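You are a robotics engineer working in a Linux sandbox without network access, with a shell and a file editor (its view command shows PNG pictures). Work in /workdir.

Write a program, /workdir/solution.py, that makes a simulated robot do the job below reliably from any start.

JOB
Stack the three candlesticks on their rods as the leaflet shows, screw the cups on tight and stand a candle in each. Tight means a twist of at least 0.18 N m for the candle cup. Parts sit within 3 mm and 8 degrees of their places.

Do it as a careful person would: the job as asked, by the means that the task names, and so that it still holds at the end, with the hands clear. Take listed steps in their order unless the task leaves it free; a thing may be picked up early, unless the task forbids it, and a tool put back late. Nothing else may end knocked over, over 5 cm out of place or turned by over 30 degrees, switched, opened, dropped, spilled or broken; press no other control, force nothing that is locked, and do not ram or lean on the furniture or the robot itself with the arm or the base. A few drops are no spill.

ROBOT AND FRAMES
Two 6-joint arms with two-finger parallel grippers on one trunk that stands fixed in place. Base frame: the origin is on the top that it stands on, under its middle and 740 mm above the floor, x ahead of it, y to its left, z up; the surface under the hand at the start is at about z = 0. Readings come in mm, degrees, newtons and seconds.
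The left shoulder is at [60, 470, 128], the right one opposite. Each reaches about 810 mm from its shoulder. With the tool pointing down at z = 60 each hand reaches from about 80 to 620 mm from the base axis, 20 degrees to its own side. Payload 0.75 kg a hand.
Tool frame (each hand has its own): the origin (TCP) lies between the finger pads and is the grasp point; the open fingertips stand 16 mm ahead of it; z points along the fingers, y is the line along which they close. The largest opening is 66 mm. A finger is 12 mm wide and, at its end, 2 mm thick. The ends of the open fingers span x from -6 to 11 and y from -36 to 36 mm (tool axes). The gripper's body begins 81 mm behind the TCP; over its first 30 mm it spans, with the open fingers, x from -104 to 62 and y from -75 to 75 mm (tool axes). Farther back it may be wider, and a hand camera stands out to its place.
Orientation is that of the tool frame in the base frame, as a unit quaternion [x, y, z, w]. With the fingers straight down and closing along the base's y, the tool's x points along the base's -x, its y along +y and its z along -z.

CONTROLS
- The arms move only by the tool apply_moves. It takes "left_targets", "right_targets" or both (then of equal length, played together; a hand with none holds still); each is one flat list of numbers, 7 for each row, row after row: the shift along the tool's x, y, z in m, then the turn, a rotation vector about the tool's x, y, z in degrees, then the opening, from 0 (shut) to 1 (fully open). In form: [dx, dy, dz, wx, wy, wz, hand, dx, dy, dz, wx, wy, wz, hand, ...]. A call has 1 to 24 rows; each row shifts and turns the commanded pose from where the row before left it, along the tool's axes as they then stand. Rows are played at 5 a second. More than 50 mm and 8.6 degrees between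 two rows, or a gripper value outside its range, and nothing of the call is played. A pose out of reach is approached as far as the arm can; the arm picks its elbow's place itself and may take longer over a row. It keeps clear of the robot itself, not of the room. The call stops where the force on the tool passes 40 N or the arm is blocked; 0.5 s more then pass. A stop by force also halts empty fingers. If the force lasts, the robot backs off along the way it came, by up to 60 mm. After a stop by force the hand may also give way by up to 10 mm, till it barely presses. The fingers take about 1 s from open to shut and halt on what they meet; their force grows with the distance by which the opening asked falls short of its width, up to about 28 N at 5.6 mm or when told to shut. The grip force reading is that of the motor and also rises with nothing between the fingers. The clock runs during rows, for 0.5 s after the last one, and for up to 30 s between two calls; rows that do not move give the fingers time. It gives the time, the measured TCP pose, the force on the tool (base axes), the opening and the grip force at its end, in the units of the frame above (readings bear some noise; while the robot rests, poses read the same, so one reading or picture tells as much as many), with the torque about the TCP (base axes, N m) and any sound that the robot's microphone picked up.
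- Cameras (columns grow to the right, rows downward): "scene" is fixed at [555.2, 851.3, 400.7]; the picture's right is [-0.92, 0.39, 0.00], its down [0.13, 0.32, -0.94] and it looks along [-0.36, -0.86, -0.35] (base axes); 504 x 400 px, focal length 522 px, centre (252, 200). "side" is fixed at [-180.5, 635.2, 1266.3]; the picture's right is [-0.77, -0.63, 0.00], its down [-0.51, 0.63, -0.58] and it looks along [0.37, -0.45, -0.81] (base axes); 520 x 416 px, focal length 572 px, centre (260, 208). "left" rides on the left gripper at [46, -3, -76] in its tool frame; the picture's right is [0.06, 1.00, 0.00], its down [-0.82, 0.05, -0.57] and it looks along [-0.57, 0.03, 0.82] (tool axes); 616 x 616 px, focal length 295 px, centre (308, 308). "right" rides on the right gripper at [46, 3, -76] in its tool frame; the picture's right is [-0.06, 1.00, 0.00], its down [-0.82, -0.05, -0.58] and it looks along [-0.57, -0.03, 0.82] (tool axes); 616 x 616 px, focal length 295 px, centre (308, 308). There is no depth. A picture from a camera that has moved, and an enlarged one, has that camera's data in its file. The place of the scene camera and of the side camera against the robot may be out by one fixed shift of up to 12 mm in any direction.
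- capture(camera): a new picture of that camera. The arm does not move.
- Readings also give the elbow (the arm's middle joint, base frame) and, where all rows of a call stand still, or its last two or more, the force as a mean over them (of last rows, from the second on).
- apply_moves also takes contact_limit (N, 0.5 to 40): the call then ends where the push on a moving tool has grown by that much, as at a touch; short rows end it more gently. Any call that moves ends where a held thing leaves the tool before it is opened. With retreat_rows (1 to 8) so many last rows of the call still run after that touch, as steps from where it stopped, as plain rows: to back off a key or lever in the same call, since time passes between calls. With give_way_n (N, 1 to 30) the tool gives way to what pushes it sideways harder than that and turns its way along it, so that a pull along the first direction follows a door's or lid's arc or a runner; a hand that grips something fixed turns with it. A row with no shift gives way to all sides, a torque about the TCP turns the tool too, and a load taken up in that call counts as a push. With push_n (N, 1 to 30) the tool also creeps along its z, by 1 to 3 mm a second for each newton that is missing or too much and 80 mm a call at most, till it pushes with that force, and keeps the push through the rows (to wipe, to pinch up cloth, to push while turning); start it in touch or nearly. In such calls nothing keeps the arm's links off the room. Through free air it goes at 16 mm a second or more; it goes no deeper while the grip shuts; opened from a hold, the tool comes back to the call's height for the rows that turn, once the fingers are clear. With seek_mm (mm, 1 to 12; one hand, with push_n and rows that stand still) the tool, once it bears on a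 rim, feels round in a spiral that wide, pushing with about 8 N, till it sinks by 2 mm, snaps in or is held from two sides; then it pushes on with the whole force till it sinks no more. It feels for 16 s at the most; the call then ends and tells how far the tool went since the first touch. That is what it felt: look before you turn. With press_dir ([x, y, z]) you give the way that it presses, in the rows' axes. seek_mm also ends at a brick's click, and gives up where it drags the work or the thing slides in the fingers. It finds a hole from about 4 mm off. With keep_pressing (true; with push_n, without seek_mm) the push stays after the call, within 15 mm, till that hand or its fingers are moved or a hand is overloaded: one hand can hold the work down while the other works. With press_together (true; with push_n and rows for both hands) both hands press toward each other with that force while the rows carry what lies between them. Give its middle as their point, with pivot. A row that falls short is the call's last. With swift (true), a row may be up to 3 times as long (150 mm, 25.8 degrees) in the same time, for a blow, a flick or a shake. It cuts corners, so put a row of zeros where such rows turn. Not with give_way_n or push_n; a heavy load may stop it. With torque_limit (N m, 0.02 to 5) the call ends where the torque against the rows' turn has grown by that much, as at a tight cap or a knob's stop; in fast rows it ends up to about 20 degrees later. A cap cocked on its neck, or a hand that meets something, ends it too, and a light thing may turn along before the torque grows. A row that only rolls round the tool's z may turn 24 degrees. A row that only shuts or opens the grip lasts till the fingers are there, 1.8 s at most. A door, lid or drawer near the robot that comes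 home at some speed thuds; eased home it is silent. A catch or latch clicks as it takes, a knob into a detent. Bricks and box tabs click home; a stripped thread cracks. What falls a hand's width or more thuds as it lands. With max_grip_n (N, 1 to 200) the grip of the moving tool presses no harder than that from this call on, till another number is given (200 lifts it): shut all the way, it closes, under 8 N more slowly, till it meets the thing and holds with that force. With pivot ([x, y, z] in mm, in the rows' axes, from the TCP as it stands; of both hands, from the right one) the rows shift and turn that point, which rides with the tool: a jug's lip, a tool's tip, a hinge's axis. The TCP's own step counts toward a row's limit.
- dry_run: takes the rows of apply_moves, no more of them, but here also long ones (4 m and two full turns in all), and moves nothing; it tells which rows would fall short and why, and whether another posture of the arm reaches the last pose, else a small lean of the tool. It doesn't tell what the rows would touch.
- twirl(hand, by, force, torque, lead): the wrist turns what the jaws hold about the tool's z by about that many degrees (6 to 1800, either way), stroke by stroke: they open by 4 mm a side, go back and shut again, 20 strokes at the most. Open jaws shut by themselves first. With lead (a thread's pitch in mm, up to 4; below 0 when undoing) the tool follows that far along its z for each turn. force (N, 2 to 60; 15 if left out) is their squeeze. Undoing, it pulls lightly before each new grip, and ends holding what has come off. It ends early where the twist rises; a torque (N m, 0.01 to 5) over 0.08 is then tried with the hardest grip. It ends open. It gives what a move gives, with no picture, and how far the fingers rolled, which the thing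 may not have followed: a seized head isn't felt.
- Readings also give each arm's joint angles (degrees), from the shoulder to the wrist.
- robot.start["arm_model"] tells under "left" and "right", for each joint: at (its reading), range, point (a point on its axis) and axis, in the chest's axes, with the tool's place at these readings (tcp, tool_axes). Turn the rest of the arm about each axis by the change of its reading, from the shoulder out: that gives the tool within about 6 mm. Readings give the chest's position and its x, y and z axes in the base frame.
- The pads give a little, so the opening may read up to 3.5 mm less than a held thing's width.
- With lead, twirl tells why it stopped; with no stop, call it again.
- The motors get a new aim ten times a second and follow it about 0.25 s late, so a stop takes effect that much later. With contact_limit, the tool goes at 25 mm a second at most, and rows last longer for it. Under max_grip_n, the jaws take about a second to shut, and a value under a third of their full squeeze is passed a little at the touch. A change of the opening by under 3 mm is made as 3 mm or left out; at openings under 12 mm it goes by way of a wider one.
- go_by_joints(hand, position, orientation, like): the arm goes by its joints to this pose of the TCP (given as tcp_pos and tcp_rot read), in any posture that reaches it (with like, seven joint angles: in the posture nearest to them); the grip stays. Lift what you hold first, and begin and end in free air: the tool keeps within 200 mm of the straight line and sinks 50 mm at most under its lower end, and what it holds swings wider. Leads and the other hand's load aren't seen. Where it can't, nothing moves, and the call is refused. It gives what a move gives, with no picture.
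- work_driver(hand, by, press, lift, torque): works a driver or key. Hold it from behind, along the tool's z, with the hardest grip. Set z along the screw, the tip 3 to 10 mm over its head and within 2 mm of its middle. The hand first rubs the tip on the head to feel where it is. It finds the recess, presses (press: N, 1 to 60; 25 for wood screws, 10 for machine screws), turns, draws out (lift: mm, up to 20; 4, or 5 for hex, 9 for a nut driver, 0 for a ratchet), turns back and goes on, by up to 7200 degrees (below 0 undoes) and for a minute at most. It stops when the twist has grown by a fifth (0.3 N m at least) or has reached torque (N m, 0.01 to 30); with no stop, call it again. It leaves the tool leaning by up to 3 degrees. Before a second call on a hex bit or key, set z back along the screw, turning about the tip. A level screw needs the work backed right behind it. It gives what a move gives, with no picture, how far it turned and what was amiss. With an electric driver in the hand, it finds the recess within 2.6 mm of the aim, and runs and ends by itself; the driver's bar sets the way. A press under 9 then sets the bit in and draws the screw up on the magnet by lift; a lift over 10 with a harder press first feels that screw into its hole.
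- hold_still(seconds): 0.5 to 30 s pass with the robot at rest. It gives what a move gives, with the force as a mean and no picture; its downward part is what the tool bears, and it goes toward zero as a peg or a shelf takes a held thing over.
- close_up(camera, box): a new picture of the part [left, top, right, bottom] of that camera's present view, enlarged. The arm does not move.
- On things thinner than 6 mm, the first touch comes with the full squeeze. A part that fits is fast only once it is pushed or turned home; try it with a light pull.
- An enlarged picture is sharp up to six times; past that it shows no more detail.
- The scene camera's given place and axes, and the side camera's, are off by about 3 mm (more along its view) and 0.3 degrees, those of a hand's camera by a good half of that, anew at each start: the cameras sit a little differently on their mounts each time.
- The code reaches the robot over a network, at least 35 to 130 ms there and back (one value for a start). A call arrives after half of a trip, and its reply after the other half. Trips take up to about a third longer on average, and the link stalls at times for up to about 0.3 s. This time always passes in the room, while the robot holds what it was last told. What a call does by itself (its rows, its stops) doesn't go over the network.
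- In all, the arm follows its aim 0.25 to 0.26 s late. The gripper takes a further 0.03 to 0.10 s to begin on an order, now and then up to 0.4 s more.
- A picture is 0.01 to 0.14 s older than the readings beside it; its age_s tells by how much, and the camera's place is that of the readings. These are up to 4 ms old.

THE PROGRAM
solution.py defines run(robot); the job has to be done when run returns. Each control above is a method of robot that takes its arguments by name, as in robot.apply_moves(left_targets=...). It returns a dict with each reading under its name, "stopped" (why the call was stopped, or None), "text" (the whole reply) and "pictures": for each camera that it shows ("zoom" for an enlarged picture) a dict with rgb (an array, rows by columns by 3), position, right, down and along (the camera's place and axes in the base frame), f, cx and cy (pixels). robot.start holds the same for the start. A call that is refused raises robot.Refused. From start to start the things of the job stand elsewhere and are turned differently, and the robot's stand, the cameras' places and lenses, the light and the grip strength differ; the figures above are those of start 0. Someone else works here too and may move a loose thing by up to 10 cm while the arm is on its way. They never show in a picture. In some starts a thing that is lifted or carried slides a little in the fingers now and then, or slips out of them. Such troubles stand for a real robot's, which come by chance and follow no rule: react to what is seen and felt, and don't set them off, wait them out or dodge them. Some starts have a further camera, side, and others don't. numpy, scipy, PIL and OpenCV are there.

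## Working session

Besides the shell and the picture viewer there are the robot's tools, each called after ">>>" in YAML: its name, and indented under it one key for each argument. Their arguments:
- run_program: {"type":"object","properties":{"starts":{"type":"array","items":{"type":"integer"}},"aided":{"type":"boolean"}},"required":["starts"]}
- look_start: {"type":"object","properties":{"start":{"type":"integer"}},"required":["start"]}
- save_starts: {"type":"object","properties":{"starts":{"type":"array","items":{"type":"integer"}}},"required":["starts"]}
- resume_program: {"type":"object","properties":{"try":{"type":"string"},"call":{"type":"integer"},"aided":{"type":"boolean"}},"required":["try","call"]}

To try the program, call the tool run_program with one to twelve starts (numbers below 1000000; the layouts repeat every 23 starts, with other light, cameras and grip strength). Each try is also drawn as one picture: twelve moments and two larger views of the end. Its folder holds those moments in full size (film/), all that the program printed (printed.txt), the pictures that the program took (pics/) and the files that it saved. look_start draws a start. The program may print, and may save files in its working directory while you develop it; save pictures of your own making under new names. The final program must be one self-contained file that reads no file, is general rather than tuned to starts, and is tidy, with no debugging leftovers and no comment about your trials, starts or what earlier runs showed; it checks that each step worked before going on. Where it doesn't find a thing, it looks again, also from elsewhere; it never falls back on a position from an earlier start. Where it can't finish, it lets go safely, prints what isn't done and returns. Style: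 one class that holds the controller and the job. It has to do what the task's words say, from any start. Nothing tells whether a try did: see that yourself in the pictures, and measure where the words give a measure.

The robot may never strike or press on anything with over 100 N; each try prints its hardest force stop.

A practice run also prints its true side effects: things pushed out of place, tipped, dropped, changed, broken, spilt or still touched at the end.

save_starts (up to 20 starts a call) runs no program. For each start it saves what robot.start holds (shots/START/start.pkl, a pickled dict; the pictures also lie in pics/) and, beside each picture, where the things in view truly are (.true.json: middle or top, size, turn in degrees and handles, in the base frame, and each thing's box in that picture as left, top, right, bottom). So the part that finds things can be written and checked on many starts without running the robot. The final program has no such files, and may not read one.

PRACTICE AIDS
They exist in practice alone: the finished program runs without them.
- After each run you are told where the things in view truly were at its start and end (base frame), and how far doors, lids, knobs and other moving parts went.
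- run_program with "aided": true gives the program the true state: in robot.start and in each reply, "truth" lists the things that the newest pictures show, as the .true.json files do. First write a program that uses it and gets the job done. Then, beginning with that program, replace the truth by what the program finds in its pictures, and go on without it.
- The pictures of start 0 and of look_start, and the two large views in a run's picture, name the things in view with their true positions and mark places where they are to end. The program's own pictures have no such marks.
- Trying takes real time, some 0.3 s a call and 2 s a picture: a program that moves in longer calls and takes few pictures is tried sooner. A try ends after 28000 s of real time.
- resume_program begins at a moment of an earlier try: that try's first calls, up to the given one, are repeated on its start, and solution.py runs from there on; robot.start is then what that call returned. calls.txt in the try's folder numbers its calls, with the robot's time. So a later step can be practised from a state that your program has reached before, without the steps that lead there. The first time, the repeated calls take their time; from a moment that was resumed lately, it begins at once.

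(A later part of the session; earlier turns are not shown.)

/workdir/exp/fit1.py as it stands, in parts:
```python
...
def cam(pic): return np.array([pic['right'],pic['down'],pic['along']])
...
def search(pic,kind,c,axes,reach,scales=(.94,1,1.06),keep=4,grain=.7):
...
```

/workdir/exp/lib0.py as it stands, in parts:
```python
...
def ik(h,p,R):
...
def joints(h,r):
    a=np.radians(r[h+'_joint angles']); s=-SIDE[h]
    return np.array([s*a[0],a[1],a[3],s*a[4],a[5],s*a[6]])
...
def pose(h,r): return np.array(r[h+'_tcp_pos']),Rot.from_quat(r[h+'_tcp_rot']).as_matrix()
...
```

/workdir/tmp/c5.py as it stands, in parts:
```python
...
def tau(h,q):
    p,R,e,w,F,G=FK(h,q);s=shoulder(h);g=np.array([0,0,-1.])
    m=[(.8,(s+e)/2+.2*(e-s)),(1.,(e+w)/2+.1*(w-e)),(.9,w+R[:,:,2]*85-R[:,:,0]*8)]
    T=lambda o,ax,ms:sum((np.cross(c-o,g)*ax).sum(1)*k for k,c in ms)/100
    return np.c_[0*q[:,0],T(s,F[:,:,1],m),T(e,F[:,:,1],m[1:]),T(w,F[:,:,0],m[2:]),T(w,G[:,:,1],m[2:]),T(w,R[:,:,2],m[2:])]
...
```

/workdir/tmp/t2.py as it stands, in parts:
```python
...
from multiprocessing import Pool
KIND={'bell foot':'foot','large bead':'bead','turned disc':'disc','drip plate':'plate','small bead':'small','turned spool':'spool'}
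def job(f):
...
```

```bash
cd /workdir; export OMP_NUM_THREADS=1
cat > tmp/c6.py <<'E'
import sys,pickle,glob; sys.path.insert(0,'exp'); sys.path.insert(0,'tmp')
src=open('tmp/c5.py').read().split('def data')[0]; exec(src)
rows=[]
for f,log,out in res:
    prev={}
    for h,cmd,r,pic in log:
        p,R=pose(h,r);q=ik(h,p,R);qc=ik(h,*cmd)
        if h in prev: rows.append((f[-10:-8],h,q,q-qc,np.sign(qc-prev[h]),tau(h,q[None])[0]))
        prev[h]=qc
for j in range(6):
    print('joint',j)
    for k in range(10):
        R=[r for r in rows if r[1]=='right'][k::10]; e=np.degrees([r[3][j] for r in R])
        print('  tau %.2f dir %d q %.0f'%(R[0][5][j],R[0][4][j],np.degrees(R[0][2][j])),e.round(2))
E
python tmp/c6.py; head -20 runs/007_start23/calls.txt | cut -c1-220
```

```text
joint 0
  tau 0.00 dir -1 q 47 [ 0.08  0.15  0.19  0.14  0.29  0.03  0.23  0.02  0.01  0.16  0.09 -0.  ]
  tau 0.00 dir -1 q 40 [ 0.3   0.18  0.09 -0.01  0.04  0.1   0.09  0.03 -0.06  0.12  0.22  0.2 ]
  tau 0.00 dir -1 q 14 [0.23 0.01 0.26 0.12 0.02 0.06 0.12 0.01 0.2  0.02 0.15 0.25]
  tau 0.00 dir 1 q 14 [ 0.04 -0.22 -0.05 -0.21 -0.02 -0.13 -0.08  0.13 -0.04 -0.03  0.13  0.09]
  tau 0.00 dir 1 q 32 [-0.21 -0.15 -0.01 -0.07 -0.21  0.03  0.08 -0.26 -0.06 -0.05 -0.14  0.04]
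  tau 0.00 dir 1 q 53 [-0.17 -0.11 -0.21 -0.04 -0.18 -0.24 -0.1  -0.25 -0.08 -0.18 -0.11 -0.19]
  tau 0.00 dir 1 q 63 [-0.26 -0.17 -0.1  -0.2  -0.16 -0.17 -0.11 -0.21 -0.2  -0.04 -0.2  -0.06]
  tau 0.00 dir -1 q 49 [0.1  0.04 0.1  0.16 0.05 0.21 0.19 0.08 0.17 0.12 0.19 0.1 ]
  tau 0.00 dir -1 q 44 [0.11 0.06 0.09 0.19 0.11 0.18 0.25 0.23 0.17 0.07 0.19 0.17]
  tau 0.00 dir -1 q 43 [0.14 0.07 0.08 0.07 0.08 0.11 0.15 0.12 0.06 0.08 0.12 0.09]
joint 1
  tau 4.66 dir 1 q -10 [ 0.07 -0.14  0.15 -0.04 -0.03 -0.04 -0.08 -0.12 -0.07 -0.1   0.19 -0.07]
  tau 6.71 dir 1 q 5 [ 0.14  0.17  0.15  0.25  0.34  0.34  0.15  0.02 -0.02  0.13  0.01  0.26]
  tau 5.31 dir -1 q -6 [1.76 1.69 1.58 1.7  1.56 1.8  1.77 1.65 1.87 1.54 1.84 1.8 ]
  tau 2.44 dir -1 q -27 [1.24 1.05 1.06 1.05 0.82 1.25 1.06 1.08 1.27 1.14 1.25 1.21]
  tau 4.20 dir 1 q -14 [-0.02 -0.01  0.05  0.01 -0.21 -0.02 -0.06 -0.03 -0.18  0.    0.04 -0.06]
  tau 6.65 dir 1 q 4 [ 0.31  0.23  0.09  0.18  0.21  0.1   0.14  0.13 -0.04  0.24  0.14  0.12]
  tau 7.49 dir 1 q 13 [ 0.28  0.26 -0.02  0.43  0.03  0.04  0.04  0.48  0.31  0.29  0.15  0.12]
  tau 8.28 dir 1 q 18 [0.2  0.17 0.25 0.24 0.3  0.53 0.2  0.34 0.   0.61 0.36 0.34]
  tau 7.57 dir -1 q 14 [2.08 2.26 2.2  2.05 2.21 2.15 2.35 2.12 2.43 2.12 2.07 1.99]
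  tau 6.43 dir -1 q 4 [2.03 1.89 1.93 1.9  1.96 1.89 2.13 1.69 1.95 1.91 1.94 1.68]
joint 2
  tau 4.51 dir -1 q 88 [0.52 0.92 0.72 0.8  0.83 0.78 0.85 0.89 0.86 1.01 0.53 0.79]
  tau 4.56 dir -1 q 71 [0.6  0.74 0.77 0.71 0.52 0.54 0.65 0.95 0.89 0.77 0.81 0.58]
  tau 4.63 dir 1 q 89 [-0.08 -0.07  0.14 -0.13  0.1  -0.11 -0.01 -0.03 -0.15  0.02 -0.11 -0.18]
  tau 4.53 dir 1 q 111 [-0.04  0.02 -0.07 -0.06  0.2  -0.17  0.07 -0.02 -0.12 -0.1  -0.07 -0.17]
  tau 4.54 dir -1 q 98 [0.64 0.67 0.62 0.73 0.98 0.74 0.68 0.83 0.93 0.79 0.64 0.85]
  tau 4.71 dir -1 q 80 [0.51 0.65 0.78 0.72 0.73 0.78 0.68 0.78 1.02 0.72 0.71 0.72]
  tau 4.45 dir -1 q 66 [0.4  0.67 1.   0.42 1.   0.98 0.84 0.35 0.56 0.66 0.67 0.82]
  tau 4.56 dir -1 q 59 [0.75 0.84 0.72 0.79 0.75 0.32 0.72 0.61 1.11 0.26 0.42 0.51]
  tau 4.33 dir 1 q 68 [ 0.17 -0.13  0.06  0.07 -0.04  0.09 -0.2  -0.12 -0.32 -0.14  0.14  0.15]
  tau 4.42 dir 1 q 79 [-0.1   0.06 -0.03 -0.11 -0.11 -0.   -0.13  0.19  0.04 -0.04  0.05  0.31]
joint 3
  tau 0.13 dir -1 q -6 [0.17 0.16 0.17 0.26 0.08 0.35 0.07 0.35 0.27 0.17 0.18 0.34]
  tau 0.16 dir -1 q -9 [ 0.15 -0.    0.33  0.12  0.42  0.32  0.42  0.04  0.55  0.26  0.01  0.09]
  tau 0.09 dir 1 q -4 [-0.24  0.08 -0.09 -0.05 -0.03  0.02 -0.1   0.07 -0.23  0.06 -0.02 -0.21]
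  tau 0.01 dir 1 q -0 [-0.31  0.03 -0.12 -0.12 -0.12 -0.08 -0.06 -0.19  0.05 -0.08 -0.06 -0.2 ]
  tau -0.11 dir 1 q 4 [-0.18 -0.2  -0.35 -0.2  -0.04 -0.32 -0.18 -0.07 -0.18 -0.29 -0.18 -0.38]
  tau -0.08 dir -1 q 4 [ 0.03  0.04  0.02 -0.26  0.03 -0.03 -0.11  0.08 -0.11 -0.04 -0.19 -0.02]
  tau 0.05 dir -1 q 0 [ 0.34  0.28  0.01  0.22  0.11  0.15  0.08  0.05  0.22 -0.04  0.08 -0.02]
  tau 0.06 dir -1 q -3 [ 0.24  0.09  0.11  0.18  0.25  0.11 -0.04  0.28  0.11  0.19  0.17  0.14]
  tau 0.08 dir 1 q -3 [-0.    0.13  0.12  0.11  0.02  0.   -0.09  0.   -0.1  -0.   -0.01  0.  ]
  tau -0.07 dir 1 q -0 [-0.16 -0.14 -0.03 -0.04 -0.1  -0.14 -0.06 -0.11 -0.2  -0.04 -0.16 -0.08]
joint 4
  tau 0.11 dir -1 q 97 [ 0.36  0.02  0.25  0.28  0.09  0.2  -0.03 -0.    0.24  0.05  0.23  0.07]
  tau 0.18 dir -1 q 94 [0.46 0.26 0.3  0.11 0.42 0.48 0.34 0.02 0.17 0.37 0.2  0.25]
  tau 0.16 dir -1 q 89 [ 0.33  0.16 -0.    0.26  0.16  0.36  0.2   0.16  0.29  0.22  0.2   0.51]
  tau 0.06 dir 1 q 97 [-0.22 -0.14 -0.28 -0.27 -0.3  -0.15 -0.07 -0.1  -0.11 -0.09 -0.13 -0.08]
  tau 0.06 dir -1 q 94 [ 0.25  0.34  0.4   0.25  0.02  0.23  0.26  0.11  0.13  0.06  0.19 -0.07]
  tau 0.24 dir -1 q 84 [0.53 0.2  0.38 0.4  0.41 0.26 0.2  0.2  0.03 0.53 0.32 0.3 ]
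  tau 0.03 dir 1 q 102 [ 0.07 -0.08 -0.57  0.09 -0.55 -0.39 -0.15  0.15  0.08 -0.03 -0.09 -0.28]
  tau 0.18 dir -1 q 95 [0.16 0.07 0.21 0.24 0.33 0.75 0.23 0.41 0.08 0.83 0.65 0.32]
  tau -0.14 dir 1 q 103 [-0.35 -0.11 -0.25 -0.34 -0.04 -0.34 -0.   -0.21  0.02  0.04 -0.42 -0.34]
  tau -0.05 dir -1 q 99 [ 0.27 -0.    0.11  0.21  0.25  0.05  0.26 -0.19  0.05  0.14  0.2  -0.14]
joint 5
  tau -0.00 dir -1 q 46 [ 0.01  0.21  0.13  0.1   0.11 -0.11  0.4  -0.23 -0.03  0.11  0.03 -0.03]
  tau -0.00 dir -1 q 38 [0.23 0.23 0.3  0.07 0.14 0.18 0.3  0.11 0.07 0.08 0.27 0.15]
  tau -0.00 dir -1 q 24 [ 0.27 -0.04  0.09  0.06 -0.15  0.22 -0.17  0.07  0.13  0.08  0.21  0.28]
  tau -0.00 dir -1 q 4 [ 0.13  0.14  0.18  0.02  0.21  0.11  0.16  0.12 -0.13 -0.02  0.37  0.08]
  tau 0.00 dir -1 q -57 [0.49 0.22 0.43 0.3  0.17 0.39 0.13 0.27 0.31 0.14 0.4  0.22]
  tau 0.00 dir 1 q -17 [-0.25 -0.11 -0.46 -0.12 -0.27 -0.34 -0.1  -0.35 -0.09 -0.27 -0.04 -0.44]
  tau -0.00 dir 1 q 53 [-0.18 -0.44 -0.09 -0.03 -0.47 -0.01 -0.08 -0.3  -0.14 -0.14 -0.17 -0.05]
  tau -0.00 dir -1 q 18 [ 0.05 -0.02  0.5   0.33  0.36  0.37  0.2  -0.08  0.47  0.29 -0.    0.03]
  tau -0.00 dir 1 q 143 [-0.31 -0.1  -0.32 -0.38 -0.16 -0.25 -0.11 -0.2  -0.13 -0.29 -0.4  -0.1 ]
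  tau 0.00 dir -1 q -107 [0.39 0.18 0.45 0.08 0.44 0.22 0.3  0.01 0.05 0.2  0.26 0.1 ]
1 2.4 s go_by_joints
2 3.5 s hold_still
3 4.8 s go_by_joints
4 5.9 s hold_still
5 7.8 s go_by_joints
6 8.9 s hold_still
7 8.9 s capture
8 10.0 s go_by_joints
9 11.0 s hold_still
10 11.1 s capture
11 12.2 s go_by_joints
12 13.3 s hold_still
13 13.3 s capture
14 14.7 s go_by_joints
15 15.7 s hold_still
16 15.8 s capture
17 17.0 s go_by_joints
18 18.1 s hold_still
19 18.2 s capture
20 19.8 s go_by_joints
```

```bash
cd /workdir; export OMP_NUM_THREADS=1; python - <<'E'
import sys,pickle,glob; sys.path.insert(0,'exp')
from fit1 import *
from lib0 import *
np.set_printoptions(precision=5)
T,log=pickle.load(open('runs/007_start23/log.pkl','rb'))
h,cmd,r,pic=log[13]
print({k:v for k,v in r.items() if k not in('truth','pictures')}); print({k:v for k,v in pic.items() if k!='rgb'})
for h,cmd,r,pic in log[11:17]:
    p,R=pose(h,r); print(R.T@(pic['position']-p),(cam(pic)@R)[2],np.degrees(ik(h,p,R)-joints(h,r)))
s=pickle.load(open('shots/3/start.pkl','rb')); print(s.keys()); 
for k in range(0,23,2):
    s=pickle.load(open(f'shots/{k}/start.pkl','rb')); print(s['left_tcp_pos'],s['right_tcp_pos'],s['chest position'],list(s['pictures']))
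E
```

```text
{'stopped': None, 'clock': 47.7, 'left_tcp_pos': [263.0, 469.4, 285.6], 'left_tcp_rot': [0.003, 1.0, 0.0, -0.01], 'left_force': [6.7, -0.7, 3.6], 'left_mean force': [7.05, -0.48, 3.75], 'left_wrist_torque': [-0.02, -0.07, -0.06], 'left_finger_gap': 65.9, 'left_gripper_force': 0.0, 'left_joint angles': [0.1, -27.6, 0.0, 105.3, 0.0, 103.4, -0.4], 'left_elbow': [-26.0, 470.0, 421.1], 'right_tcp_pos': [396.5, -229.4, 295.2], 'right_tcp_rot': [-0.001, 0.994, -0.005, 0.113], 'right_force': [-9.5, -8.1, -7.9], 'right_mean force': [-10.16, -7.57, -7.2], 'right_wrist_torque': [-0.14, 0.33, -0.1], 'right_finger_gap': 65.9, 'right_gripper_force': 0.1, 'right_joint angles': [39.7, 5.4, 0.0, 71.4, -8.7, 93.5, 38.3], 'right_elbow': [127.0, -414.0, 420.9], 'chest position': [0.1, 0.0, 128.1], 'chest axes': [[1.0, 0.0, 0.0], [0.0, 1.0, 0.0], [0.0, 0.0, 1.0]]}
{'position': array([ 334.4, -225.8,  359.1]), 'right': array([0.0572, 0.9984, 0.0022]), 'down': array([ 0.6659, -0.0397,  0.745 ]), 'along': array([ 0.7439, -0.0412, -0.667 ]), 'f': 295.4, 'cx': 308.0, 'cy': 308.0, 'age_s': 0.136}
[ 46.40568   2.88864 -76.34054] [-0.57457 -0.03425  0.81771] [-0.03422  0.04625 -0.12287 -0.04387  0.0873   0.05552]
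[ 46.05032   2.76794 -76.42877] [-0.57469 -0.03475  0.81764] [-0.00208  0.02339 -0.0389  -0.04856  0.00094  0.13694]
[ 46.16187   3.00398 -76.24066] [-0.57508 -0.03506  0.81733] [ 0.04486 -0.03435  0.00213 -0.00013  0.0016   0.05663]
[ 46.26763   3.14113 -76.20223] [-0.5742  -0.0363   0.81791] [-0.01437 -0.02529  0.00152  0.01162 -0.1104  -0.03944]
[ 46.21625   3.15034 -76.46433] [-0.57454 -0.03562  0.81761] [-0.02328 -0.03042  0.01342 -0.00954 -0.00492 -0.03047]
[ 46.2291    2.31928 -76.42514] [-0.57393 -0.03351  0.8182 ] [ 0.0392   0.02647  0.01989 -0.05244  0.02764  0.13897]
dict_keys(['stopped', 'text', 'clock', 'left_tcp_pos', 'left_tcp_rot', 'left_force', 'left_wrist_torque', 'left_finger_gap', 'left_gripper_force', 'left_joint angles', 'left_elbow', 'right_tcp_pos', 'right_tcp_rot', 'right_force', 'right_wrist_torque', 'right_finger_gap', 'right_gripper_force', 'right_joint angles', 'right_elbow', 'chest position', 'chest axes', 'pictures', 'arm_model'])
[289.8, 5.2, 232.2] [272.5, -226.9, 332.6] [-0.1, -0.1, 128.1] ['scene', 'right', 'left', 'side']
[338.6, 105.8, 232.4] [358.6, -216.0, 233.8] [-0.2, -0.0, 128.0] ['scene', 'right', 'left', 'side']
[303.7, 183.3, 265.3] [340.3, -97.2, 233.0] [-0.1, -0.1, 128.0] ['scene', 'right', 'left', 'side']
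[348.4, 66.5, 233.0] [396.1, -470.6, 230.1] [-0.1, 0.0, 127.8] ['scene', 'right', 'left', 'side']
[311.2, 169.4, 233.5] [345.3, -79.9, 231.8] [0.1, 0.1, 128.0] ['scene', 'right', 'left', 'side']
[273.3, 97.5, 282.5] [304.4, -181.7, 279.2] [0.0, -0.1, 128.0] ['scene', 'right', 'left', 'side']
[350.2, 53.4, 232.8] [348.0, -232.2, 235.6] [-0.0, -0.2, 128.2] ['scene', 'right', 'left', 'side']
[296.3, 195.0, 271.5] [277.6, -85.7, 286.0] [-0.1, -0.0, 128.0] ['scene', 'right', 'left', 'side']
[276.6, 88.2, 278.0] [330.6, -127.5, 233.4] [-0.0, -0.0, 127.9] ['scene', 'right', 'left', 'side']
[284.1, 59.8, 267.2] [411.8, -289.0, 233.6] [-0.2, -0.1, 128.0] ['scene', 'right', 'left', 'side']
[310.4, 171.0, 233.6] [346.3, -75.2, 231.8] [0.2, 0.1, 128.0] ['scene', 'right', 'left', 'side']
[322.9, 146.7, 233.5] [338.5, -104.4, 232.7] [-0.1, 0.1, 128.1] ['scene', 'right', 'left', 'side']
```

```bash
mkdir -p /workdir/src; cd /workdir; cat > src/10_head.py <<'E'
"""Builds the candlestick set with two arms and their hand cameras.

The arms survey the table and calibrate themselves on the parts they see. Each part is then
measured from close by, picked up, measured in the fingers, put on its rod and looked at again.
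Lengths are in mm; angles are in radians inside the arm model and in degrees elsewhere.
"""
from functools import lru_cache
from types import SimpleNamespace as Record

import cv2
import numpy as np
from numpy.lib.stride_tricks import sliding_window_view
from scipy.ndimage import gaussian_filter1d
from scipy.spatial.transform import Rotation

UP = np.array([0.0, 0.0, 1.0])

# The arms.
SIDE = {"left": 1, "right": -1}
SHOULDER = {hand: np.array([60.0, 470.0 * side, 128.0]) for hand, side in SIDE.items()}
UPPER_ARM, FOREARM, TOOL, BEND = 305.85, 300.0, 199.7, np.radians(11.22)
JOINT_LOW = np.radians([-120, -95, 27, -150, 12, -168])
JOINT_HIGH = np.radians([120, 66, 170, 150, 122, 168])
FULL_GAP, FINGER_TIP, PAD_X, PALM = 66.0, 16.0, 2.0, 81.0
FINGER_CORNER = np.array([8.7, 0.0, 14.5])

# The set. The leaflet's steps name a kind of part and the rods that get one (1 is the middle).
STEPS = [("foot", (0, 1, 2)), ("spool", (1,)), ("large bead", (0, 1, 2)), ("disc", (0, 1, 2)),
         ("small bead", (1,)), ("plate", (0, 1, 2)), ("cup", (0, 1, 2)), ("candle", (0, 2, 1))]
COUNT = {kind: len(rods) for kind, rods in STEPS}
MAT_TOP, PLANK_TOP, RACK_TOP = 9.0, 39.0, 39.0
PLANK_SIZE, RACK_SIZE = (300.0, 90.0), (150.0, 36.0)
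ROD_SPACING, ROD_TIPS = 100.0, (130.0, 185.0, 130.0)
CUP_DEPTH = 16.0


def bored(outside):
    """The section (radius, height about the middle) of a turned part with a chamfered bore."""
    top = outside[-1][1]
    return np.array([(4.5, 1), (5.5, 0), *outside, (5.5, top), (4.5, top - 1)]) - [0, top / 2]


def arc(radius, flat, rise, base, start):
    """A rounded flank that ends in a flat of the given radius."""
    angles = np.linspace(start, 1, 7 - 6 * start) * np.arccos(flat / radius)
    return list(zip(radius * np.cos(angles), base + rise * np.sin(angles) / np.sin(angles[-1])))


SECTION = {
    "foot": bored([(27, 0), (27, 8.4), (25, 10.5), *arc(22, 12, 13.5, 10.5, 0)]),
    "spool": bored([(19, 0), (20, 1), (20, 8), (11, 8), (11, 26), (20, 26), (20, 33), (19, 34)]),
    "large bead": bored(arc(19, 10.15, 16, 16, -1)),
    "disc": bored([(20, 0), (22, 2), (22, 10), (20, 12)]),
    "small bead": bored(arc(14, 9.3, 10.5, 10.5, -1)),
    "plate": bored([(26, 0), (27, 1), (27, 9), (26, 10)]),
    "cup": np.array([(0, -16), (16.1, -16), (16.1, 13.9), (17, 13.9), (17, 16), (12.4, 16),
                     (11.4, 15), (11.4, 0), (0, 0)]),
    "candle": np.array([(0, -40), (11, -40), (11, 29.6), (3, 40), (0, 40)]),
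    "rod": np.array([(0, -30), (4.02, -30), (4.02, -14), (4, -14), (4, -2.7), (2.94, 0), (0, 0)]),
    "ball": np.array([(18.5 * np.sin(t), -18.5 * np.cos(t)) for t in np.linspace(0, np.pi, 17)]),
}
RADIUS = {kind: section[:, 0].max() for kind, section in SECTION.items()}
HALF = {kind: section[:, 1].max() for kind, section in SECTION.items()}
REVERSIBLE = ("spool", "large bead", "disc", "small bead", "plate")

# Colours against the mat: range of brightness, then middle and spread of warmth and of redness.
COLOUR = {
    "foot": (-0.2, 1.0, -0.31, 0.07, -0.01, 0.03),
    "spool": (-0.9, 0.8, -0.38, 0.16, -0.165, 0.06),
    "large bead": (-0.6, 0.8, 0.05, 0.15, -0.035, 0.04),
    "disc": (-1.6, -0.15, -0.42, 0.10, 0.01, 0.06),
    "small bead": (-1.5, 0.2, 0.42, 0.25, 0.36, 0.14),
    "plate": (-0.4, 1.0, -0.42, 0.07, 0.0, 0.03),
    "cup": (-2.4, -0.3, -0.38, 0.13, 0.01, 0.08),
    "candle": (-0.3, 1.0, -0.22, 0.09, -0.03, 0.03),
}

# The plan view of the table: its corner, the size of a cell and the number of cells.
PLAN_CORNER, PLAN_CELL, PLAN_SHAPE = np.array([20.0, -720.0]), 2.5, (576, 296)
MARGIN = 80


def unit(v):
    v = np.asarray(v, float)
    return v / np.maximum(np.linalg.norm(v, axis=-1, keepdims=True), 1e-9)


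def cross(a, b):
    return a[..., [1, 2, 0]] * b[..., [2, 0, 1]] - a[..., [2, 0, 1]] * b[..., [1, 2, 0]]


def turn(axis, angle):
    """Rotation matrices about axis 0, 1 or 2 for an array of angles in radians."""
    angle = np.asarray(angle, float)
    i, j = (axis + 1) % 3, (axis + 2) % 3
    out = np.zeros(angle.shape + (3, 3))
    out[..., axis, axis] = 1
    out[..., i, i] = out[..., j, j] = np.cos(angle)
    out[..., j, i] = np.sin(angle)
    out[..., i, j] = -out[..., j, i]
    return out


def frame(axis, toward=(1, 0.01, 0.02)):
    """Axes with z along `axis` and x as near to `toward` as may be."""
    z = unit(axis)
    y = unit(cross(z, np.asarray(toward, float) + 1e-6))
    return np.array([cross(y, z), y, z]).T


def angle_between(a, b):
    return np.degrees(np.arccos(np.clip(unit(a) @ unit(b), -1, 1)))


def swing(a, b):
    """The least rotation that takes direction a to direction b."""
    return Rotation.from_rotvec(unit(cross(a, b)) * np.radians(angle_between(a, b))).as_matrix()


def cone(axis, width, step):
    """Directions about `step` degrees apart, up to `width` degrees from the axis."""
    count = int(4 * np.pi / np.radians(step) ** 2)
    z = 1 - (2 * np.arange(count) + 1) / count
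    z = z[z > np.cos(np.radians(width))]
    around, r = np.arange(len(z)) * 2.39996, np.sqrt(1 - z * z)
    return np.vstack([unit(axis), np.c_[r * np.cos(around), r * np.sin(around), z] @ frame(axis).T])


def ring(count, span=360):
    """Level directions, evenly spaced."""
    return turn(2, np.radians(np.arange(count) * span / count))[:, :, 0]


def facing_down(heading, lean=0.0):
    """The tool pointing down, its camera behind it and its fingers leaning ahead."""
    return turn(2, np.radians(heading)) @ turn(1, np.pi - np.radians(lean))


def within(section, r, z):
    """Which of the points (r, z) lie inside the section."""
    a, b = section, np.roll(section, -1, 0)
    z = z[..., None]
    slope = (b[:, 0] - a[:, 0]) / np.where(b[:, 1] == a[:, 1], 1, b[:, 1] - a[:, 1])
    crossed = ((a[:, 1] > z) != (b[:, 1] > z)) & (a[:, 0] + (z - a[:, 1]) * slope > r[..., None])
    return crossed.sum(-1) % 2 == 1


@lru_cache(None)
def contour(kind, polar, distance, gap):
    """Points and tangents of a turned part's visible creases and silhouette, in its own axes."""
    section = SECTION[kind]
    eye = distance * np.array([max(np.sin(np.radians(polar)), 1e-5), 0, np.cos(np.radians(polar))])
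    edge = np.roll(section, -1, 0) - section
    along = unit(edge)
    normal = along[:, ::-1] * [1, -1]
    rows = []
    for i, (r, z) in enumerate(section):
        if r < 0.3:
            continue
        count = int(max(r * 6.28, 48) / gap)
        around = (np.arange(count) + 0.5) * 2 * np.pi / count
        before, after = (n[0] * (eye[0] * np.cos(around) - r) + n[1] * (eye[2] - z) > 0
                         for n in (normal[i - 1], normal[i]))
        shown = before | after if along[i - 1] @ along[i] < 0.93 else before != after
        rows += [(r, z, angle, 0, 0, 1) for angle in around[shown]]
        if normal[i, 0] < 0.05:
            continue
        count = max(1, round(np.linalg.norm(edge[i]) / gap))
        for r, z in section[i] + edge[i] * (np.arange(count)[:, None] + 0.5) / count:
            cosine = (r - normal[i, 1] * (eye[2] - z) / normal[i, 0]) / eye[0]
            if abs(cosine) < 0.95:
                rows += [(r, z, side * np.arccos(cosine), *along[i], 0) for side in (1, -1)]
    r, z, angle, outward, upward, round_ = np.array(rows).T
    c, s = np.cos(angle), np.sin(angle)
    points = np.c_[r * c, r * s, z]
    tangents = np.c_[outward * c - round_ * s, outward * s + round_ * c, upward]
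    sight = points[:, None] + unit(eye - points)[:, None] * np.geomspace(1, 80, 36)[:, None]
    hidden = within(section * [0.995, 0.995], np.hypot(sight[..., 0], sight[..., 1]), sight[..., 2])
    shown = (hidden.sum(1) <= 1) & ((z > -29.9) | (kind != "rod"))
    return points[shown], tangents[shown]


class CandlestickBuilder:
    """The controller of both arms and the job that they do."""

    def __init__(self, robot):
        self.robot = robot
        self.state = robot.start
        self.random = np.random.default_rng(0)
        self.arms = {hand: self.new_arm(hand) for hand in SIDE}
        self.parts, self.rods, self.sightings = [], [], []
        self.mat = self.plank = self.rack = self.walls = None
        columns, rows = np.meshgrid(np.arange(PLAN_SHAPE[1]), np.arange(PLAN_SHAPE[0]))
        self.cells = np.dstack([columns, rows]) * PLAN_CELL + PLAN_CORNER

    def new_arm(self, hand):
        picture = self.state["pictures"][hand]
        position, rotation = self.read_pose(hand)
        left, _, right = np.linalg.svd(self.camera_axes(picture) @ rotation)
        return Record(
            eye=(picture["position"] - position) @ rotation, gaze=left @ right,
            eye_shift=np.zeros(3), errors=np.zeros((4, 6)), mat_colour=np.zeros(3),
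            fingers=np.zeros(picture["rgb"].shape[:2], bool), lens=picture,
            command=None, heading=np.ones(6), bias=np.zeros((2, 6)), gap=FULL_GAP,
            load=None, parked=False)
E
cat > src/20_model.py <<'E'

    # ---- The arm model -------------------------------------------------------------------

    @staticmethod
    def links(hand, q):
        """Elbow, wrist, TCP and tool axes of a flawless arm at joint angles q."""
        waist = turn(2, q[..., 0])
        elbow = SHOULDER[hand] + (waist @ turn(1, q[..., 1] + BEND))[..., 2] * UPPER_ARM
        forearm = waist @ turn(1, q[..., 1] + q[..., 2] - np.pi / 2)
        wrist = elbow + forearm[..., 0] * FOREARM
        tool = forearm @ turn(0, q[..., 3]) @ turn(1, q[..., 4]) @ turn(0, q[..., 5])
        tool = tool @ turn(1, np.pi / 2)
        return elbow, wrist, wrist + tool[..., 2] * TOOL, tool

    @staticmethod
    def angles(hand, position, rotation):
        """Joint angles of a flawless arm; out of reach, its elbow comes out straight."""
        x, y, z = np.moveaxis(position - rotation[..., 2] * TOOL - SHOULDER[hand], -1, 0)
        span = np.sqrt(x * x + y * y + z * z)
        inner = np.clip((UPPER_ARM**2 + span**2 - FOREARM**2) / (2 * UPPER_ARM * span), -1, 1)
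        knee = np.clip((UPPER_ARM**2 + FOREARM**2 - span**2) / (2 * UPPER_ARM * FOREARM), -1, 1)
        waist = np.arctan2(y, x)
        shoulder = np.arctan2(np.hypot(x, y), z) - np.arccos(inner) - BEND
        elbow = BEND + np.pi - np.arccos(knee)
        forearm = turn(2, waist) @ turn(1, shoulder + elbow - np.pi / 2)
        m = np.swapaxes(forearm, -1, -2) @ rotation @ turn(1, -np.pi / 2)
        return np.stack([waist, shoulder, elbow, np.arctan2(m[..., 1, 0], -m[..., 2, 0]),
                         np.arccos(np.clip(m[..., 0, 0], -1, 1)),
                         np.arctan2(m[..., 0, 1], m[..., 0, 2])], -1)

    def pose(self, hand, q, errors=None):
        """Where the tool truly is when the joints read q."""
        errors = self.arms[hand].errors if errors is None else errors
        true = q + errors[0] + errors[1] * np.sin(q) + errors[2] * np.cos(q)
        position, rotation = self.links(hand, true)[2:]
        base = Rotation.from_rotvec(errors[3, :3]).as_matrix()
        position = (position - SHOULDER[hand]) @ base.T + SHOULDER[hand] + errors[3, 3:]
        return position, base @ rotation

    def solve(self, hand, position, rotation):
        """The joint readings that put the tool at a true pose, and whether they can be had."""
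        errors = self.arms[hand].errors
        base = Rotation.from_rotvec(errors[3, :3]).as_matrix()
        position = (position - SHOULDER[hand] - errors[3, 3:]) @ base + SHOULDER[hand]
        q = true = self.angles(hand, position, base.T @ rotation)
        for _ in range(3):
            q = true - errors[0] - errors[1] * np.sin(q) - errors[2] * np.cos(q)
        usable = ((q > JOINT_LOW) & (q < JOINT_HIGH)).all(-1) & (true[..., 2] > JOINT_LOW[2] - 0.04)
        return q, usable

    def read_pose(self, hand):
        return (np.array(self.state[hand + "_tcp_pos"]),
                Rotation.from_quat(self.state[hand + "_tcp_rot"]).as_matrix())

    def joints(self, hand):
        return self.angles(hand, *self.read_pose(hand))

    def tool(self, hand):
        return self.pose(hand, self.joints(hand))

    def finger_gap(self, hand):
        return self.state[hand + "_finger_gap"]
E
cat > src/30_vision.py <<'E'

    # ---- Pictures ------------------------------------------------------------------------

    @staticmethod
    def camera_axes(picture):
        return np.array([picture["right"], picture["down"], picture["along"]])

    def view_of(self, hand, picture):
        """A picture, with the joint readings that its camera's place implies."""
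        arm = self.arms[hand]
        rotation = self.camera_axes(picture).T @ arm.gaze
        q = self.angles(hand, picture["position"] - rotation @ arm.eye, rotation)
        view = Record(hand=hand, q=q, rgb=picture["rgb"], f=picture["f"],
                      middle=np.array([picture["cx"], picture["cy"]]))
        return self.register(view)

    def register(self, view):
        """Gives the view its camera's true place, as far as the calibration knows it."""
        arm = self.arms[view.hand]
        view.tcp, view.tool = self.pose(view.hand, view.q)
        view.eye = view.tcp + view.tool @ (arm.eye + arm.eye_shift)
        view.axes = arm.gaze @ view.tool.T
        return view

    @staticmethod
    def project(view, points):
        seen = (points - view.eye) @ view.axes.T
        return seen[..., :2] / np.maximum(seen[..., 2:], 1e-3) * view.f + view.middle

    @staticmethod
    def ray(view, pixel):
        return np.append((pixel - view.middle) / view.f, 1) @ view.axes

    @staticmethod
    def depth(view, points):
        return (points - view.eye) @ view.axes[2]

    def cut_out(self, view, centre, reach, grain):
        """The picture within `reach` of a point, with pixels no finer than `grain` mm."""
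        corners = self.project(view, centre + reach * cone(UP, 180, 40))
        size = np.array(view.rgb.shape[1::-1])
        low = np.clip(corners.min(0) - 4, 0, size - 16).astype(int)
        high = np.clip(corners.max(0) + 4, low + 16, size).astype(int)
        rgb = view.rgb[low[1]:high[1], low[0]:high[0]]
        scale = min(1.0, max(self.depth(view, centre) / view.f / grain, 0.1))
        rgb = cv2.resize(rgb, None, fx=scale, fy=scale, interpolation=cv2.INTER_AREA)
        return Record(**{**vars(view), "rgb": rgb, "f": view.f * scale,
                         "middle": (view.middle - low) * scale})

    def tint(self, view):
        """Brightness, warmth and redness of each pixel against the mat."""
        r, g, b = cv2.split(np.log(cv2.blur(view.rgb.astype(np.float32), (3, 3)) + 8))
        tint = np.dstack([(r + g + b) / 3, r - b, r - g - 0.45 * (r - b)])
        return tint - self.arms[view.hand].mat_colour.astype(np.float32)

    @staticmethod
    def likeness(tint, kind):
        dark, bright, warm, warm_spread, red, red_spread = COLOUR[kind]
        off = ((tint[..., 1] - warm) / warm_spread) ** 2 + ((tint[..., 2] - red) / red_spread) ** 2
        return np.exp(-off / 2) * ((tint[..., 0] > dark) & (tint[..., 0] < bright))

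    def flatten(self, view, image, height, farthest=520):
        """An image laid onto the plan view at some height, and the cells that it covers."""
        points = np.dstack([self.cells, np.full(PLAN_SHAPE, height)])
        pixels = (self.project(view, points) - 0.5).astype(np.float32)
        free = cv2.remap(np.uint8(~self.arms[view.hand].fingers), pixels, None, cv2.INTER_NEAREST)
        covered = (free > 0) & (np.linalg.norm(points - view.eye, axis=-1) < farthest)
        return cv2.remap(image.astype(np.float32), pixels, None, cv2.INTER_LINEAR), covered

    # ---- Fitting a part's outline to a picture -------------------------------------------

    def outline(self, view, kind, centre, axis, gap=2.0):
        """A part's outline: offsets from its centre, pixels and their normals."""
        sight = view.eye - centre
        axes = frame(axis, sight)
        distance = 1.15 ** round(np.log(np.linalg.norm(sight)) / np.log(1.15))
        points, tangents = contour(kind, 2 * round(angle_between(sight, axis) / 2), distance, gap)
        points, tangents = points @ axes.T, tangents @ axes.T
        pixels = self.project(view, centre + points)
        ahead = unit(self.project(view, centre + points + tangents * 0.1) - pixels)
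        return points, pixels, ahead[:, ::-1] * [1, -1]

    @staticmethod
    def edges(view, blur):
        """Edge strength times the cosine and the sine of twice the edge's direction."""
        light = cv2.GaussianBlur(np.log(view.rgb.astype(np.float32) + 25), (0, 0), blur)
        gx, gy = cv2.Scharr(light, -1, 1, 0) / 32, cv2.Scharr(light, -1, 0, 1) / 32
        cosine, sine = (gx * gx - gy * gy).mean(2), (2 * gx * gy).mean(2)
        power = np.hypot(cosine, sine) + 1e-12
        around = cv2.blur(np.sqrt(power), (7, 7))
        ridge = np.maximum(np.sqrt(power) - 0.8 * around, 0)
        weight = ridge / (ridge + max(0.006, np.median(around)) + 0.5 * around) / power
        return cosine * weight, sine * weight

    def soft_edges(self, view):
        return [np.pad(cv2.GaussianBlur(m, (0, 0), 1), MARGIN) for m in self.edges(view, 0.8)]

    @staticmethod
    def doubled(normals):
        return normals[:, 0] ** 2 - normals[:, 1] ** 2, 2 * normals[:, 0] * normals[:, 1]

    def sweep(self, edges, pixels, normals, reach):
        """The best score of an outline shifted by up to `reach` pixels, and that shift."""
        at = np.floor(pixels).astype(int) - reach + MARGIN
        inside = ((at >= 0) & (at < np.array(edges[0].shape[::-1]) - 2 * reach)).all(1)
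        size = (2 * reach + 1,) * 2
        scores = sum(np.tensordot(weight[inside].astype(np.float32),
                                  sliding_window_view(m, size)[at[inside, 1], at[inside, 0]], 1)
                     for m, weight in zip(edges, self.doubled(normals)))
        row, column = np.unravel_index(scores.argmax(), size)
        return scores[row, column] / len(pixels), np.array([column, row]) - reach

    def refine(self, view, edges, kind, centre, axis, spreads, upright=False):
        """Moves and turns an outline onto the edges; gives its score, centre and axis."""
        size, half = np.linalg.norm(SECTION[kind], axis=1).max(), 30
        for spread in spreads:
            points, pixels, normals = self.outline(view, kind, centre, axis)
            scale = spread * view.f / self.depth(view, centre)
            step = max(0.35, scale / 10)
            across = pixels[:, None] + normals[:, None] * np.arange(-half, half + 1)[:, None] * step
            across = (across - 0.5).astype(np.float32)
            profiles = sum(cv2.remap(m, across, None, cv2.INTER_LINEAR) * weight[:, None]
                           for m, weight in zip(edges, self.doubled(normals)))
            sight = centre - view.eye
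            shifts = np.array([*frame(sight).T[:2], sight / RADIUS[kind]])
            tilts = frame(axis).T[:2] / size * (not upright)
            moves = [*shifts, cross(tilts[0], points), cross(tilts[1], points)]
            slopes = np.array([((self.project(view, centre + points + m * 0.01) - pixels)
                                * normals).sum(1) for m in moves]) * 100 / step
            values, vectors = np.linalg.eigh(slopes @ slopes.T / len(points))
            whiten = (vectors / np.sqrt(values + values.max() * 0.03)).T
            rows, best = np.arange(len(points)), np.zeros(5)

            def score(trials, table):
                whole, rest = np.divmod(np.clip(trials @ slopes + half, 0, 2 * half - 1e-3), 1)
                whole = whole.astype(int)
                return (table[rows, whole] * (1 - rest) + table[rows, whole + 1] * rest).mean(-1)

            for width in np.geomspace(scale / step * 0.35, 0.15, 8):
                trials = best + self.random.normal(size=(100, 5)) @ whiten * width
                table = gaussian_filter1d(profiles, max(width * 1.2, 0.7), axis=1)
                best = trials[np.argsort(-score(trials, table))[:10]].mean(0)
            centre = centre + best[:3] @ shifts
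            axis = unit(axis + cross(best[3:] @ tilts, axis))
        return score(best, profiles), centre, axis

    def locate(self, view, kind, guess, axes, reach, scales=(0.95, 1, 1.05), upright=False):
        """The pose near a guess, and about one of the axes, that fits the picture best."""
        extent = np.linalg.norm(SECTION[kind], axis=1).max() * 1.15 + reach
        coarse = self.cut_out(view, guess, extent, 0.3 if kind == "rod" else 0.7)
        edges, depth = self.soft_edges(coarse), self.depth(view, guess)
        reach = min(int(reach * coarse.f / depth) + 1, MARGIN - 10)
        trials = []
        for scale in scales:
            centre = view.eye + (guess - view.eye) * scale
            for axis in axes:
                outline = self.outline(coarse, kind, centre, axis, 2.0 if kind == "rod" else 4.0)
                score, shift = self.sweep(edges, *outline[1:], reach)
                ray = self.ray(coarse, self.project(coarse, centre) + shift)
                trials.append((score, view.eye + ray * depth * scale, axis))
        trials.sort(key=lambda trial: -trial[0])
        fine = self.cut_out(view, trials[0][1], extent, 0.08 if kind == "rod" else 0.15)
        edges = self.edges(fine, 1.0 if depth / fine.f < 0.5 else 0.8)
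        first = 0.6 if kind == "rod" else 1.2
        _, centre, axis = max((self.refine(fine, edges, kind, *trial[1:], (first,), upright)
                               for trial in trials[:5]), key=lambda fit: fit[0])
        score, centre, axis = self.refine(fine, edges, kind, centre, axis,
                                          (first * 0.7, first * 0.35), upright)
        if kind in REVERSIBLE and axis[2] < 0:
            axis = -axis
        return Record(kind=kind, centre=centre, axis=axis, score=score,
                      colour=self.colour_match(coarse, kind, centre, axis))

    def colour_match(self, view, kind, centre, axis):
        """How well the colours within an outline suit the kind of part, from 0 to 1."""
        mask = np.zeros(view.rgb.shape[:2], np.uint8)
        pixels = self.outline(view, kind, centre, axis, 4.0)[1]
        cv2.fillConvexPoly(mask, cv2.convexHull(np.clip(pixels, -999, 1999).astype(np.int32)), 1)
        if kind not in COLOUR or not mask.any():
            return 1.0
        return float(self.likeness(self.tint(view)[mask > 0], kind).mean())

    # ---- Finding parts in a wide picture -------------------------------------------------

    def patches(self, view, likeness, radius, height):
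        """Places where a patch of about that radius stands out in a likeness map."""
        plan, covered = self.flatten(view, likeness, height)
        plan = plan * covered
        inner, outer = (round(radius * k / PLAN_CELL) | 1 for k in (1.5, 3.6))
        contrast = cv2.blur(plan, (inner, inner)) - cv2.blur(plan, (outer, outer))
        contrast = cv2.GaussianBlur(contrast, (0, 0), 1.5)
        peaks = (contrast > 0.17) & (contrast == cv2.dilate(contrast, np.ones((outer, outer))))
        return [np.append(cell, height) for cell in self.cells[peaks & covered]]

    def round_shapes(self, view):
        """Places where the edges show a ball of a large bead's size."""
        edges, found = self.soft_edges(view), []
        covered = self.flatten(view, view.rgb[..., 0], 20.0)[1]
        near = cv2.dilate(np.uint8(covered), np.ones((21, 21)))[::24, ::24] > 0
        for cell in self.cells[::24, ::24][near]:
            centre = np.append(cell, 22.0)
            depth = max(self.depth(view, centre), 60)
            outline = self.outline(view, "ball", centre, view.eye - centre, 3.0)
            score, shift = self.sweep(edges, *outline[1:], min(int(36 * view.f / depth), 60))
            ray = self.ray(view, self.project(view, centre) + shift)
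            point = view.eye + ray * (22.0 - view.eye[2]) / min(ray[2], -0.1)
            if score > 0.1 and all(np.linalg.norm(point - other) > 10 for other in found):
                found.append(point)
        return found

    def guesses(self, view, kind, tint):
        """Where a part of this kind may be: a centre, the axes to try and how far to search."""
        likeness = self.likeness(tint, kind)
        standing = cone(UP, 30, 8 if kind == "candle" else 13)
        if kind == "candle":
            for tip in self.patches(view, likeness, 10, MAT_TOP + 72):
                yield tip - UP * 34, standing, 22
            for middle in self.patches(view, likeness, 16, 13.0):
                yield middle, ring(45), 32
            return
        if kind in ("foot", "cup"):
            standing = np.vstack([standing, -UP])
        if kind not in ("foot", "disc", "plate"):
            standing = np.vstack([standing, ring(18) if kind == "cup" else ring(9, 180)])
        places = self.patches(view, likeness, RADIUS[kind], MAT_TOP - 2 + HALF[kind])
        if kind == "large bead":
            smooth = cv2.blur(likeness, (15, 15))
            pixels = [(p, np.clip(self.project(view, p), 0, 615).astype(int))
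                      for p in self.round_shapes(view)]
            places = [p for p, (column, row) in pixels if smooth[row, column] > 0.35]
        for place in places:
            yield place, standing, 10

    def in_sight(self, view, fit):
        """The share of a part's outline that is in the picture and clear of the fingers."""
        fingers = self.arms[view.hand].fingers
        pixels = self.outline(view, fit.kind, fit.centre, fit.axis, 4.0)[1]
        inside = ((pixels > 0) & (pixels < fingers.shape[::-1])).all(1)
        column, row = pixels[inside].astype(int).T
        return (~fingers[row, column]).sum() / len(pixels)

    def spot(self, view, kinds, wanted=lambda point: True):
        """The parts of these kinds that a wide picture shows."""
        tint, fits = self.tint(view), []
        for kind in kinds:
            for guess, axes, reach in self.guesses(view, kind, tint):
                if 70 < guess[0] < 600 and abs(guess[1]) < 650 and wanted(guess):
                    fit = self.locate(view, kind, guess, axes, reach, (0.95, 1.03))
                    if fit.score > 0.2 and fit.colour > 0.2 and self.in_sight(view, fit) > 0.75:
                        fits.append(fit)
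        kept = []
        for fit in sorted(fits, key=lambda fit: -fit.score - 0.15 * fit.colour):
            sight = unit(fit.centre - view.eye)
            if all(np.linalg.norm(cross(sight, other.centre - view.eye)) > 16 for other in kept):
                fit.view = view
                fit.seen = view.axes @ (fit.centre - view.eye)
                fit.seen_axis = view.axes @ fit.axis
                kept.append(fit)
        return kept
E
cat > src/40_survey.py <<'E'

    # ---- Calibration ---------------------------------------------------------------------

    def calibrate_camera(self, hand, views):
        """Finds the open fingers in the pictures, and from them where the camera sits."""
        arm, view = self.arms[hand], views[0]
        stack = np.sort([np.log(v.rgb[..., 0] + 8.0) for v in views], 0)
        backlit = np.exp(stack[len(views) // 2:].mean(0)).astype(np.float32)
        rays, levels = [], []
        for side in (-1, 1):
            corner = view.tcp + view.tool @ (FINGER_CORNER + [0, side * FULL_GAP / 2, 0])
            left, top = self.project(view, corner).astype(int) - 30
            patch = cv2.resize(backlit[top:top + 60, left:left + 60], None, fx=4, fy=4,
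                               interpolation=cv2.INTER_CUBIC)
            levels.append(np.percentile(patch, [8, 60]).mean())
            rows, columns = np.nonzero(patch < levels[-1])
            ahead = -rows - 0.8 * side * columns
            tip = ahead > ahead.max() - 2
            pixel = (np.array([columns[tip].mean(), rows[tip].mean()]) + 0.5) / 4 + [left, top]
            rays.append(self.ray(view, pixel) @ view.tool)
        lengths = np.linalg.lstsq(np.array([-rays[0], rays[1]]).T, [0, FULL_GAP, 0], rcond=None)[0]
        shift = FINGER_CORNER - arm.eye - lengths @ rays / 2
        if np.linalg.norm(shift) < 9:
            arm.eye_shift = shift
        dark = np.uint8(backlit < np.mean(levels))
        dark[:200] = 0
        dark = cv2.morphologyEx(dark, cv2.MORPH_CLOSE, np.ones((61, 61)))
        arm.fingers = cv2.dilate(dark, np.ones((7, 7))) > 0
        middle = (abs(self.cells[..., 0] - 345) < 135) & (abs(self.cells[..., 1] + 40) < 340)
        flats = [self.flatten(v, self.tint(v), MAT_TOP) for v in views]
        arm.mat_colour += np.median(np.vstack([tint[seen & middle] for tint, seen in flats]), 0)

    @staticmethod
    def resting_height(kind, axis):
        """The height of a part's centre over its lowest point."""
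        r, z = SECTION[kind].T
        return (r * np.hypot(axis[0], axis[1]) - z * axis[2]).max()

    def update(self, sighting):
        """Brings a sighting up to date with the calibration."""
        view = self.register(sighting.view)
        sighting.centre = view.eye + sighting.seen @ view.axes
        sighting.axis = sighting.seen_axis @ view.axes

    @staticmethod
    def weight(sighting):
        return sighting.score ** 2 * 400 / np.linalg.norm(sighting.seen)

    def group(self, sightings, radius):
        """Gathers sightings of the same part, the best supported part first."""
        def same(a, b):
            offset = a.centre - b.centre
            return a.kind == b.kind and np.linalg.norm(offset * [1, 1, 0.5]) < radius

        weights = np.array([self.weight(s) for s in sightings])
        linked = np.array([[same(a, b) for b in sightings] for a in sightings])
        left, groups = np.ones(len(sightings), bool), []
        while left.any():
            support = (linked & left) @ weights * left
            members = linked[support.argmax()] & left
            left &= ~members
            seen = [sightings[i] for i in np.nonzero(members)[0]]
            agreed = [sum(self.weight(b) for b in seen if abs(a.axis @ b.axis) > 0.99) for a in seen]
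            best = seen[int(np.argmax(agreed + weights[members]))]
            axes = [s.axis * np.sign(s.axis @ best.axis) * self.weight(s)
                    for s in seen if abs(s.axis @ best.axis) > 0.99]
            groups.append(Record(
                kind=best.kind, sightings=seen, support=support.max(), axis=unit(sum(axes)),
                centre=np.average([s.centre for s in seen], 0, weights[members])))
        return groups

    def adjust(self, groups, rounds=6):
        """Fits both arms' errors so that all sightings of each part agree."""
        sightings = [s for g in groups for s in g.sightings]
        owner = np.array([i for i, g in enumerate(groups) for _ in g.sightings])
        seen = np.array([s.seen for s in sightings])
        distance = np.linalg.norm(seen, axis=1)
        across = np.array([frame(v).T for v in seen])
        sure = np.array([min(s.score / 0.35, 1) ** 2 for s in sightings])
        size = np.array([RADIUS[s.kind] for s in sightings])
        lateral = 0.25 + distance / 700
        radial = lateral * (1 + distance / size / 4)
        scale = sure[:, None] / np.c_[lateral, lateral, radial]
        flat = np.array([g.axis[2] > 0.99 for g in groups])
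        rest = np.array([HALF[g.kind] + MAT_TOP for g in groups])
        prior = np.radians([[1.0, 2, 2.5, 2.5, 2.5, 2.5], [0.6] * 6, [0.6] * 6, [0.6] * 6])
        prior[3, 3:] = 5.0
        prior = np.tile(prior.ravel(), 2)
        picks = {hand: np.array([s.view.hand == hand for s in sightings]) for hand in SIDE}
        q = np.array([s.view.q for s in sightings])

        def residuals(x):
            centres, local = x[48:].reshape(-1, 3), np.zeros_like(seen)
            for errors, (hand, pick) in zip((x[:48] * prior).reshape(2, 4, 6), picks.items()):
                arm = self.arms[hand]
                position, rotation = self.pose(hand, q[pick], errors)
                offset = np.einsum("nij,ni->nj", rotation, centres[owner[pick]] - position)
                local[pick] = (offset - arm.eye - arm.eye_shift) @ arm.gaze.T
            misfit = np.einsum("nij,nj->ni", across, local - seen) * scale
            return np.r_[misfit.ravel(), (centres[:, 2] - rest)[flat] / 0.5, x[:48]]

        x = np.r_[np.ravel([arm.errors for arm in self.arms.values()]) / prior,
                  np.ravel([g.centre for g in groups])]
        for tolerance in np.geomspace(12, 1.5, rounds):
            now = residuals(x)
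            slopes = np.array([residuals(x + step) - now for step in np.eye(len(x)) * 1e-3]).T * 1e3
            trust = 1 / (1 + (now / tolerance) ** 2)
            trust[-48:] = 1
            weighted = slopes.T * trust
            x -= np.linalg.solve(weighted @ slopes + np.eye(len(x)) * 1e-5, weighted @ now)
        for arm, errors in zip(self.arms.values(), (x[:48] * prior).reshape(2, 4, 6)):
            arm.errors = errors
        for group, centre in zip(groups, x[48:].reshape(-1, 3)):
            group.centre = centre
        for sighting in sightings:
            self.update(sighting)

    def calibrate_arms(self, sightings):
        """Calibrates both arms on the sightings, and gives the parts that these show."""
        for radius in (40, 20, 10):
            groups = [g for g in self.group(sightings, radius) if len(g.sightings) > 1]
            self.adjust(groups)
            for sighting in sightings:
                self.update(sighting)
        return self.group(sightings, 12)
E
cat > tools/build.py <<'E'
import glob,sys
parts=sorted(glob.glob('/workdir/src/[0-8]*.py'))
src=''.join(open(p).read() for p in parts)
open('/workdir/tmp/core.py','w').write(src)
if len(sys.argv)>1:
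    tail=open('/workdir/src/90_run.py').read() if sys.argv[1]=='final' else '\n\n'+open(sys.argv[1]).read()
    open('/workdir/solution.py','w').write(src+tail)
print(len(src.splitlines()),'lines')
E
cat > tmp/o1.py <<'E'
import sys,pickle,glob,time; sys.path.insert(0,'tmp')
from core import *
from multiprocessing import Pool
np.set_printoptions(precision=1,suppress=True,linewidth=200)
def load(f):
    T,log=pickle.load(open(f,'rb'))
    for l in log: l[3]['rgb']=cv2.imdecode(l[3]['rgb'],1)
    st=dict(pictures={})
    for h in SIDE:
        l=[l for l in log if l[0]==h][0]; st['pictures'][h]=l[3]; st.update({k:v for k,v in l[2].items() if k.startswith(h)})
    B=CandlestickBuilder(Record(start=st)); views=[B.view_of(l[0],l[3]) for l in log]
    for h in SIDE: B.calibrate_camera(h,[v for v in views if v.hand==h])
    for v in views: B.register(v)
    return T,B,views
def job(f):
    cv2.setNumThreads(1); t=time.process_time()
    T,B,views=load(f)
    S=[s for v in views for s in B.spot(v,COUNT)]
    pickle.dump((T,B,views,S),open('tmp/sv_'+f.split('/')[1][4:]+'.pkl','wb'))
    return f,len(S),time.process_time()-t
if __name__=='__main__':
    for r in Pool(2).imap(job,sorted(glob.glob('runs/00[78]*/log.pkl'))[:int(sys.argv[1])]): print(r)
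E
python tools/build.py; export OMP_NUM_THREADS=1; time python tmp/o1.py 2
```

```text
651 lines
('runs/007_start23/log.pkl', 287, 43.310810119)
('runs/007_start24/log.pkl', 273, 39.848852638)
real	0m44.002s
user	1m23.241s
sys	0m0.378s
```

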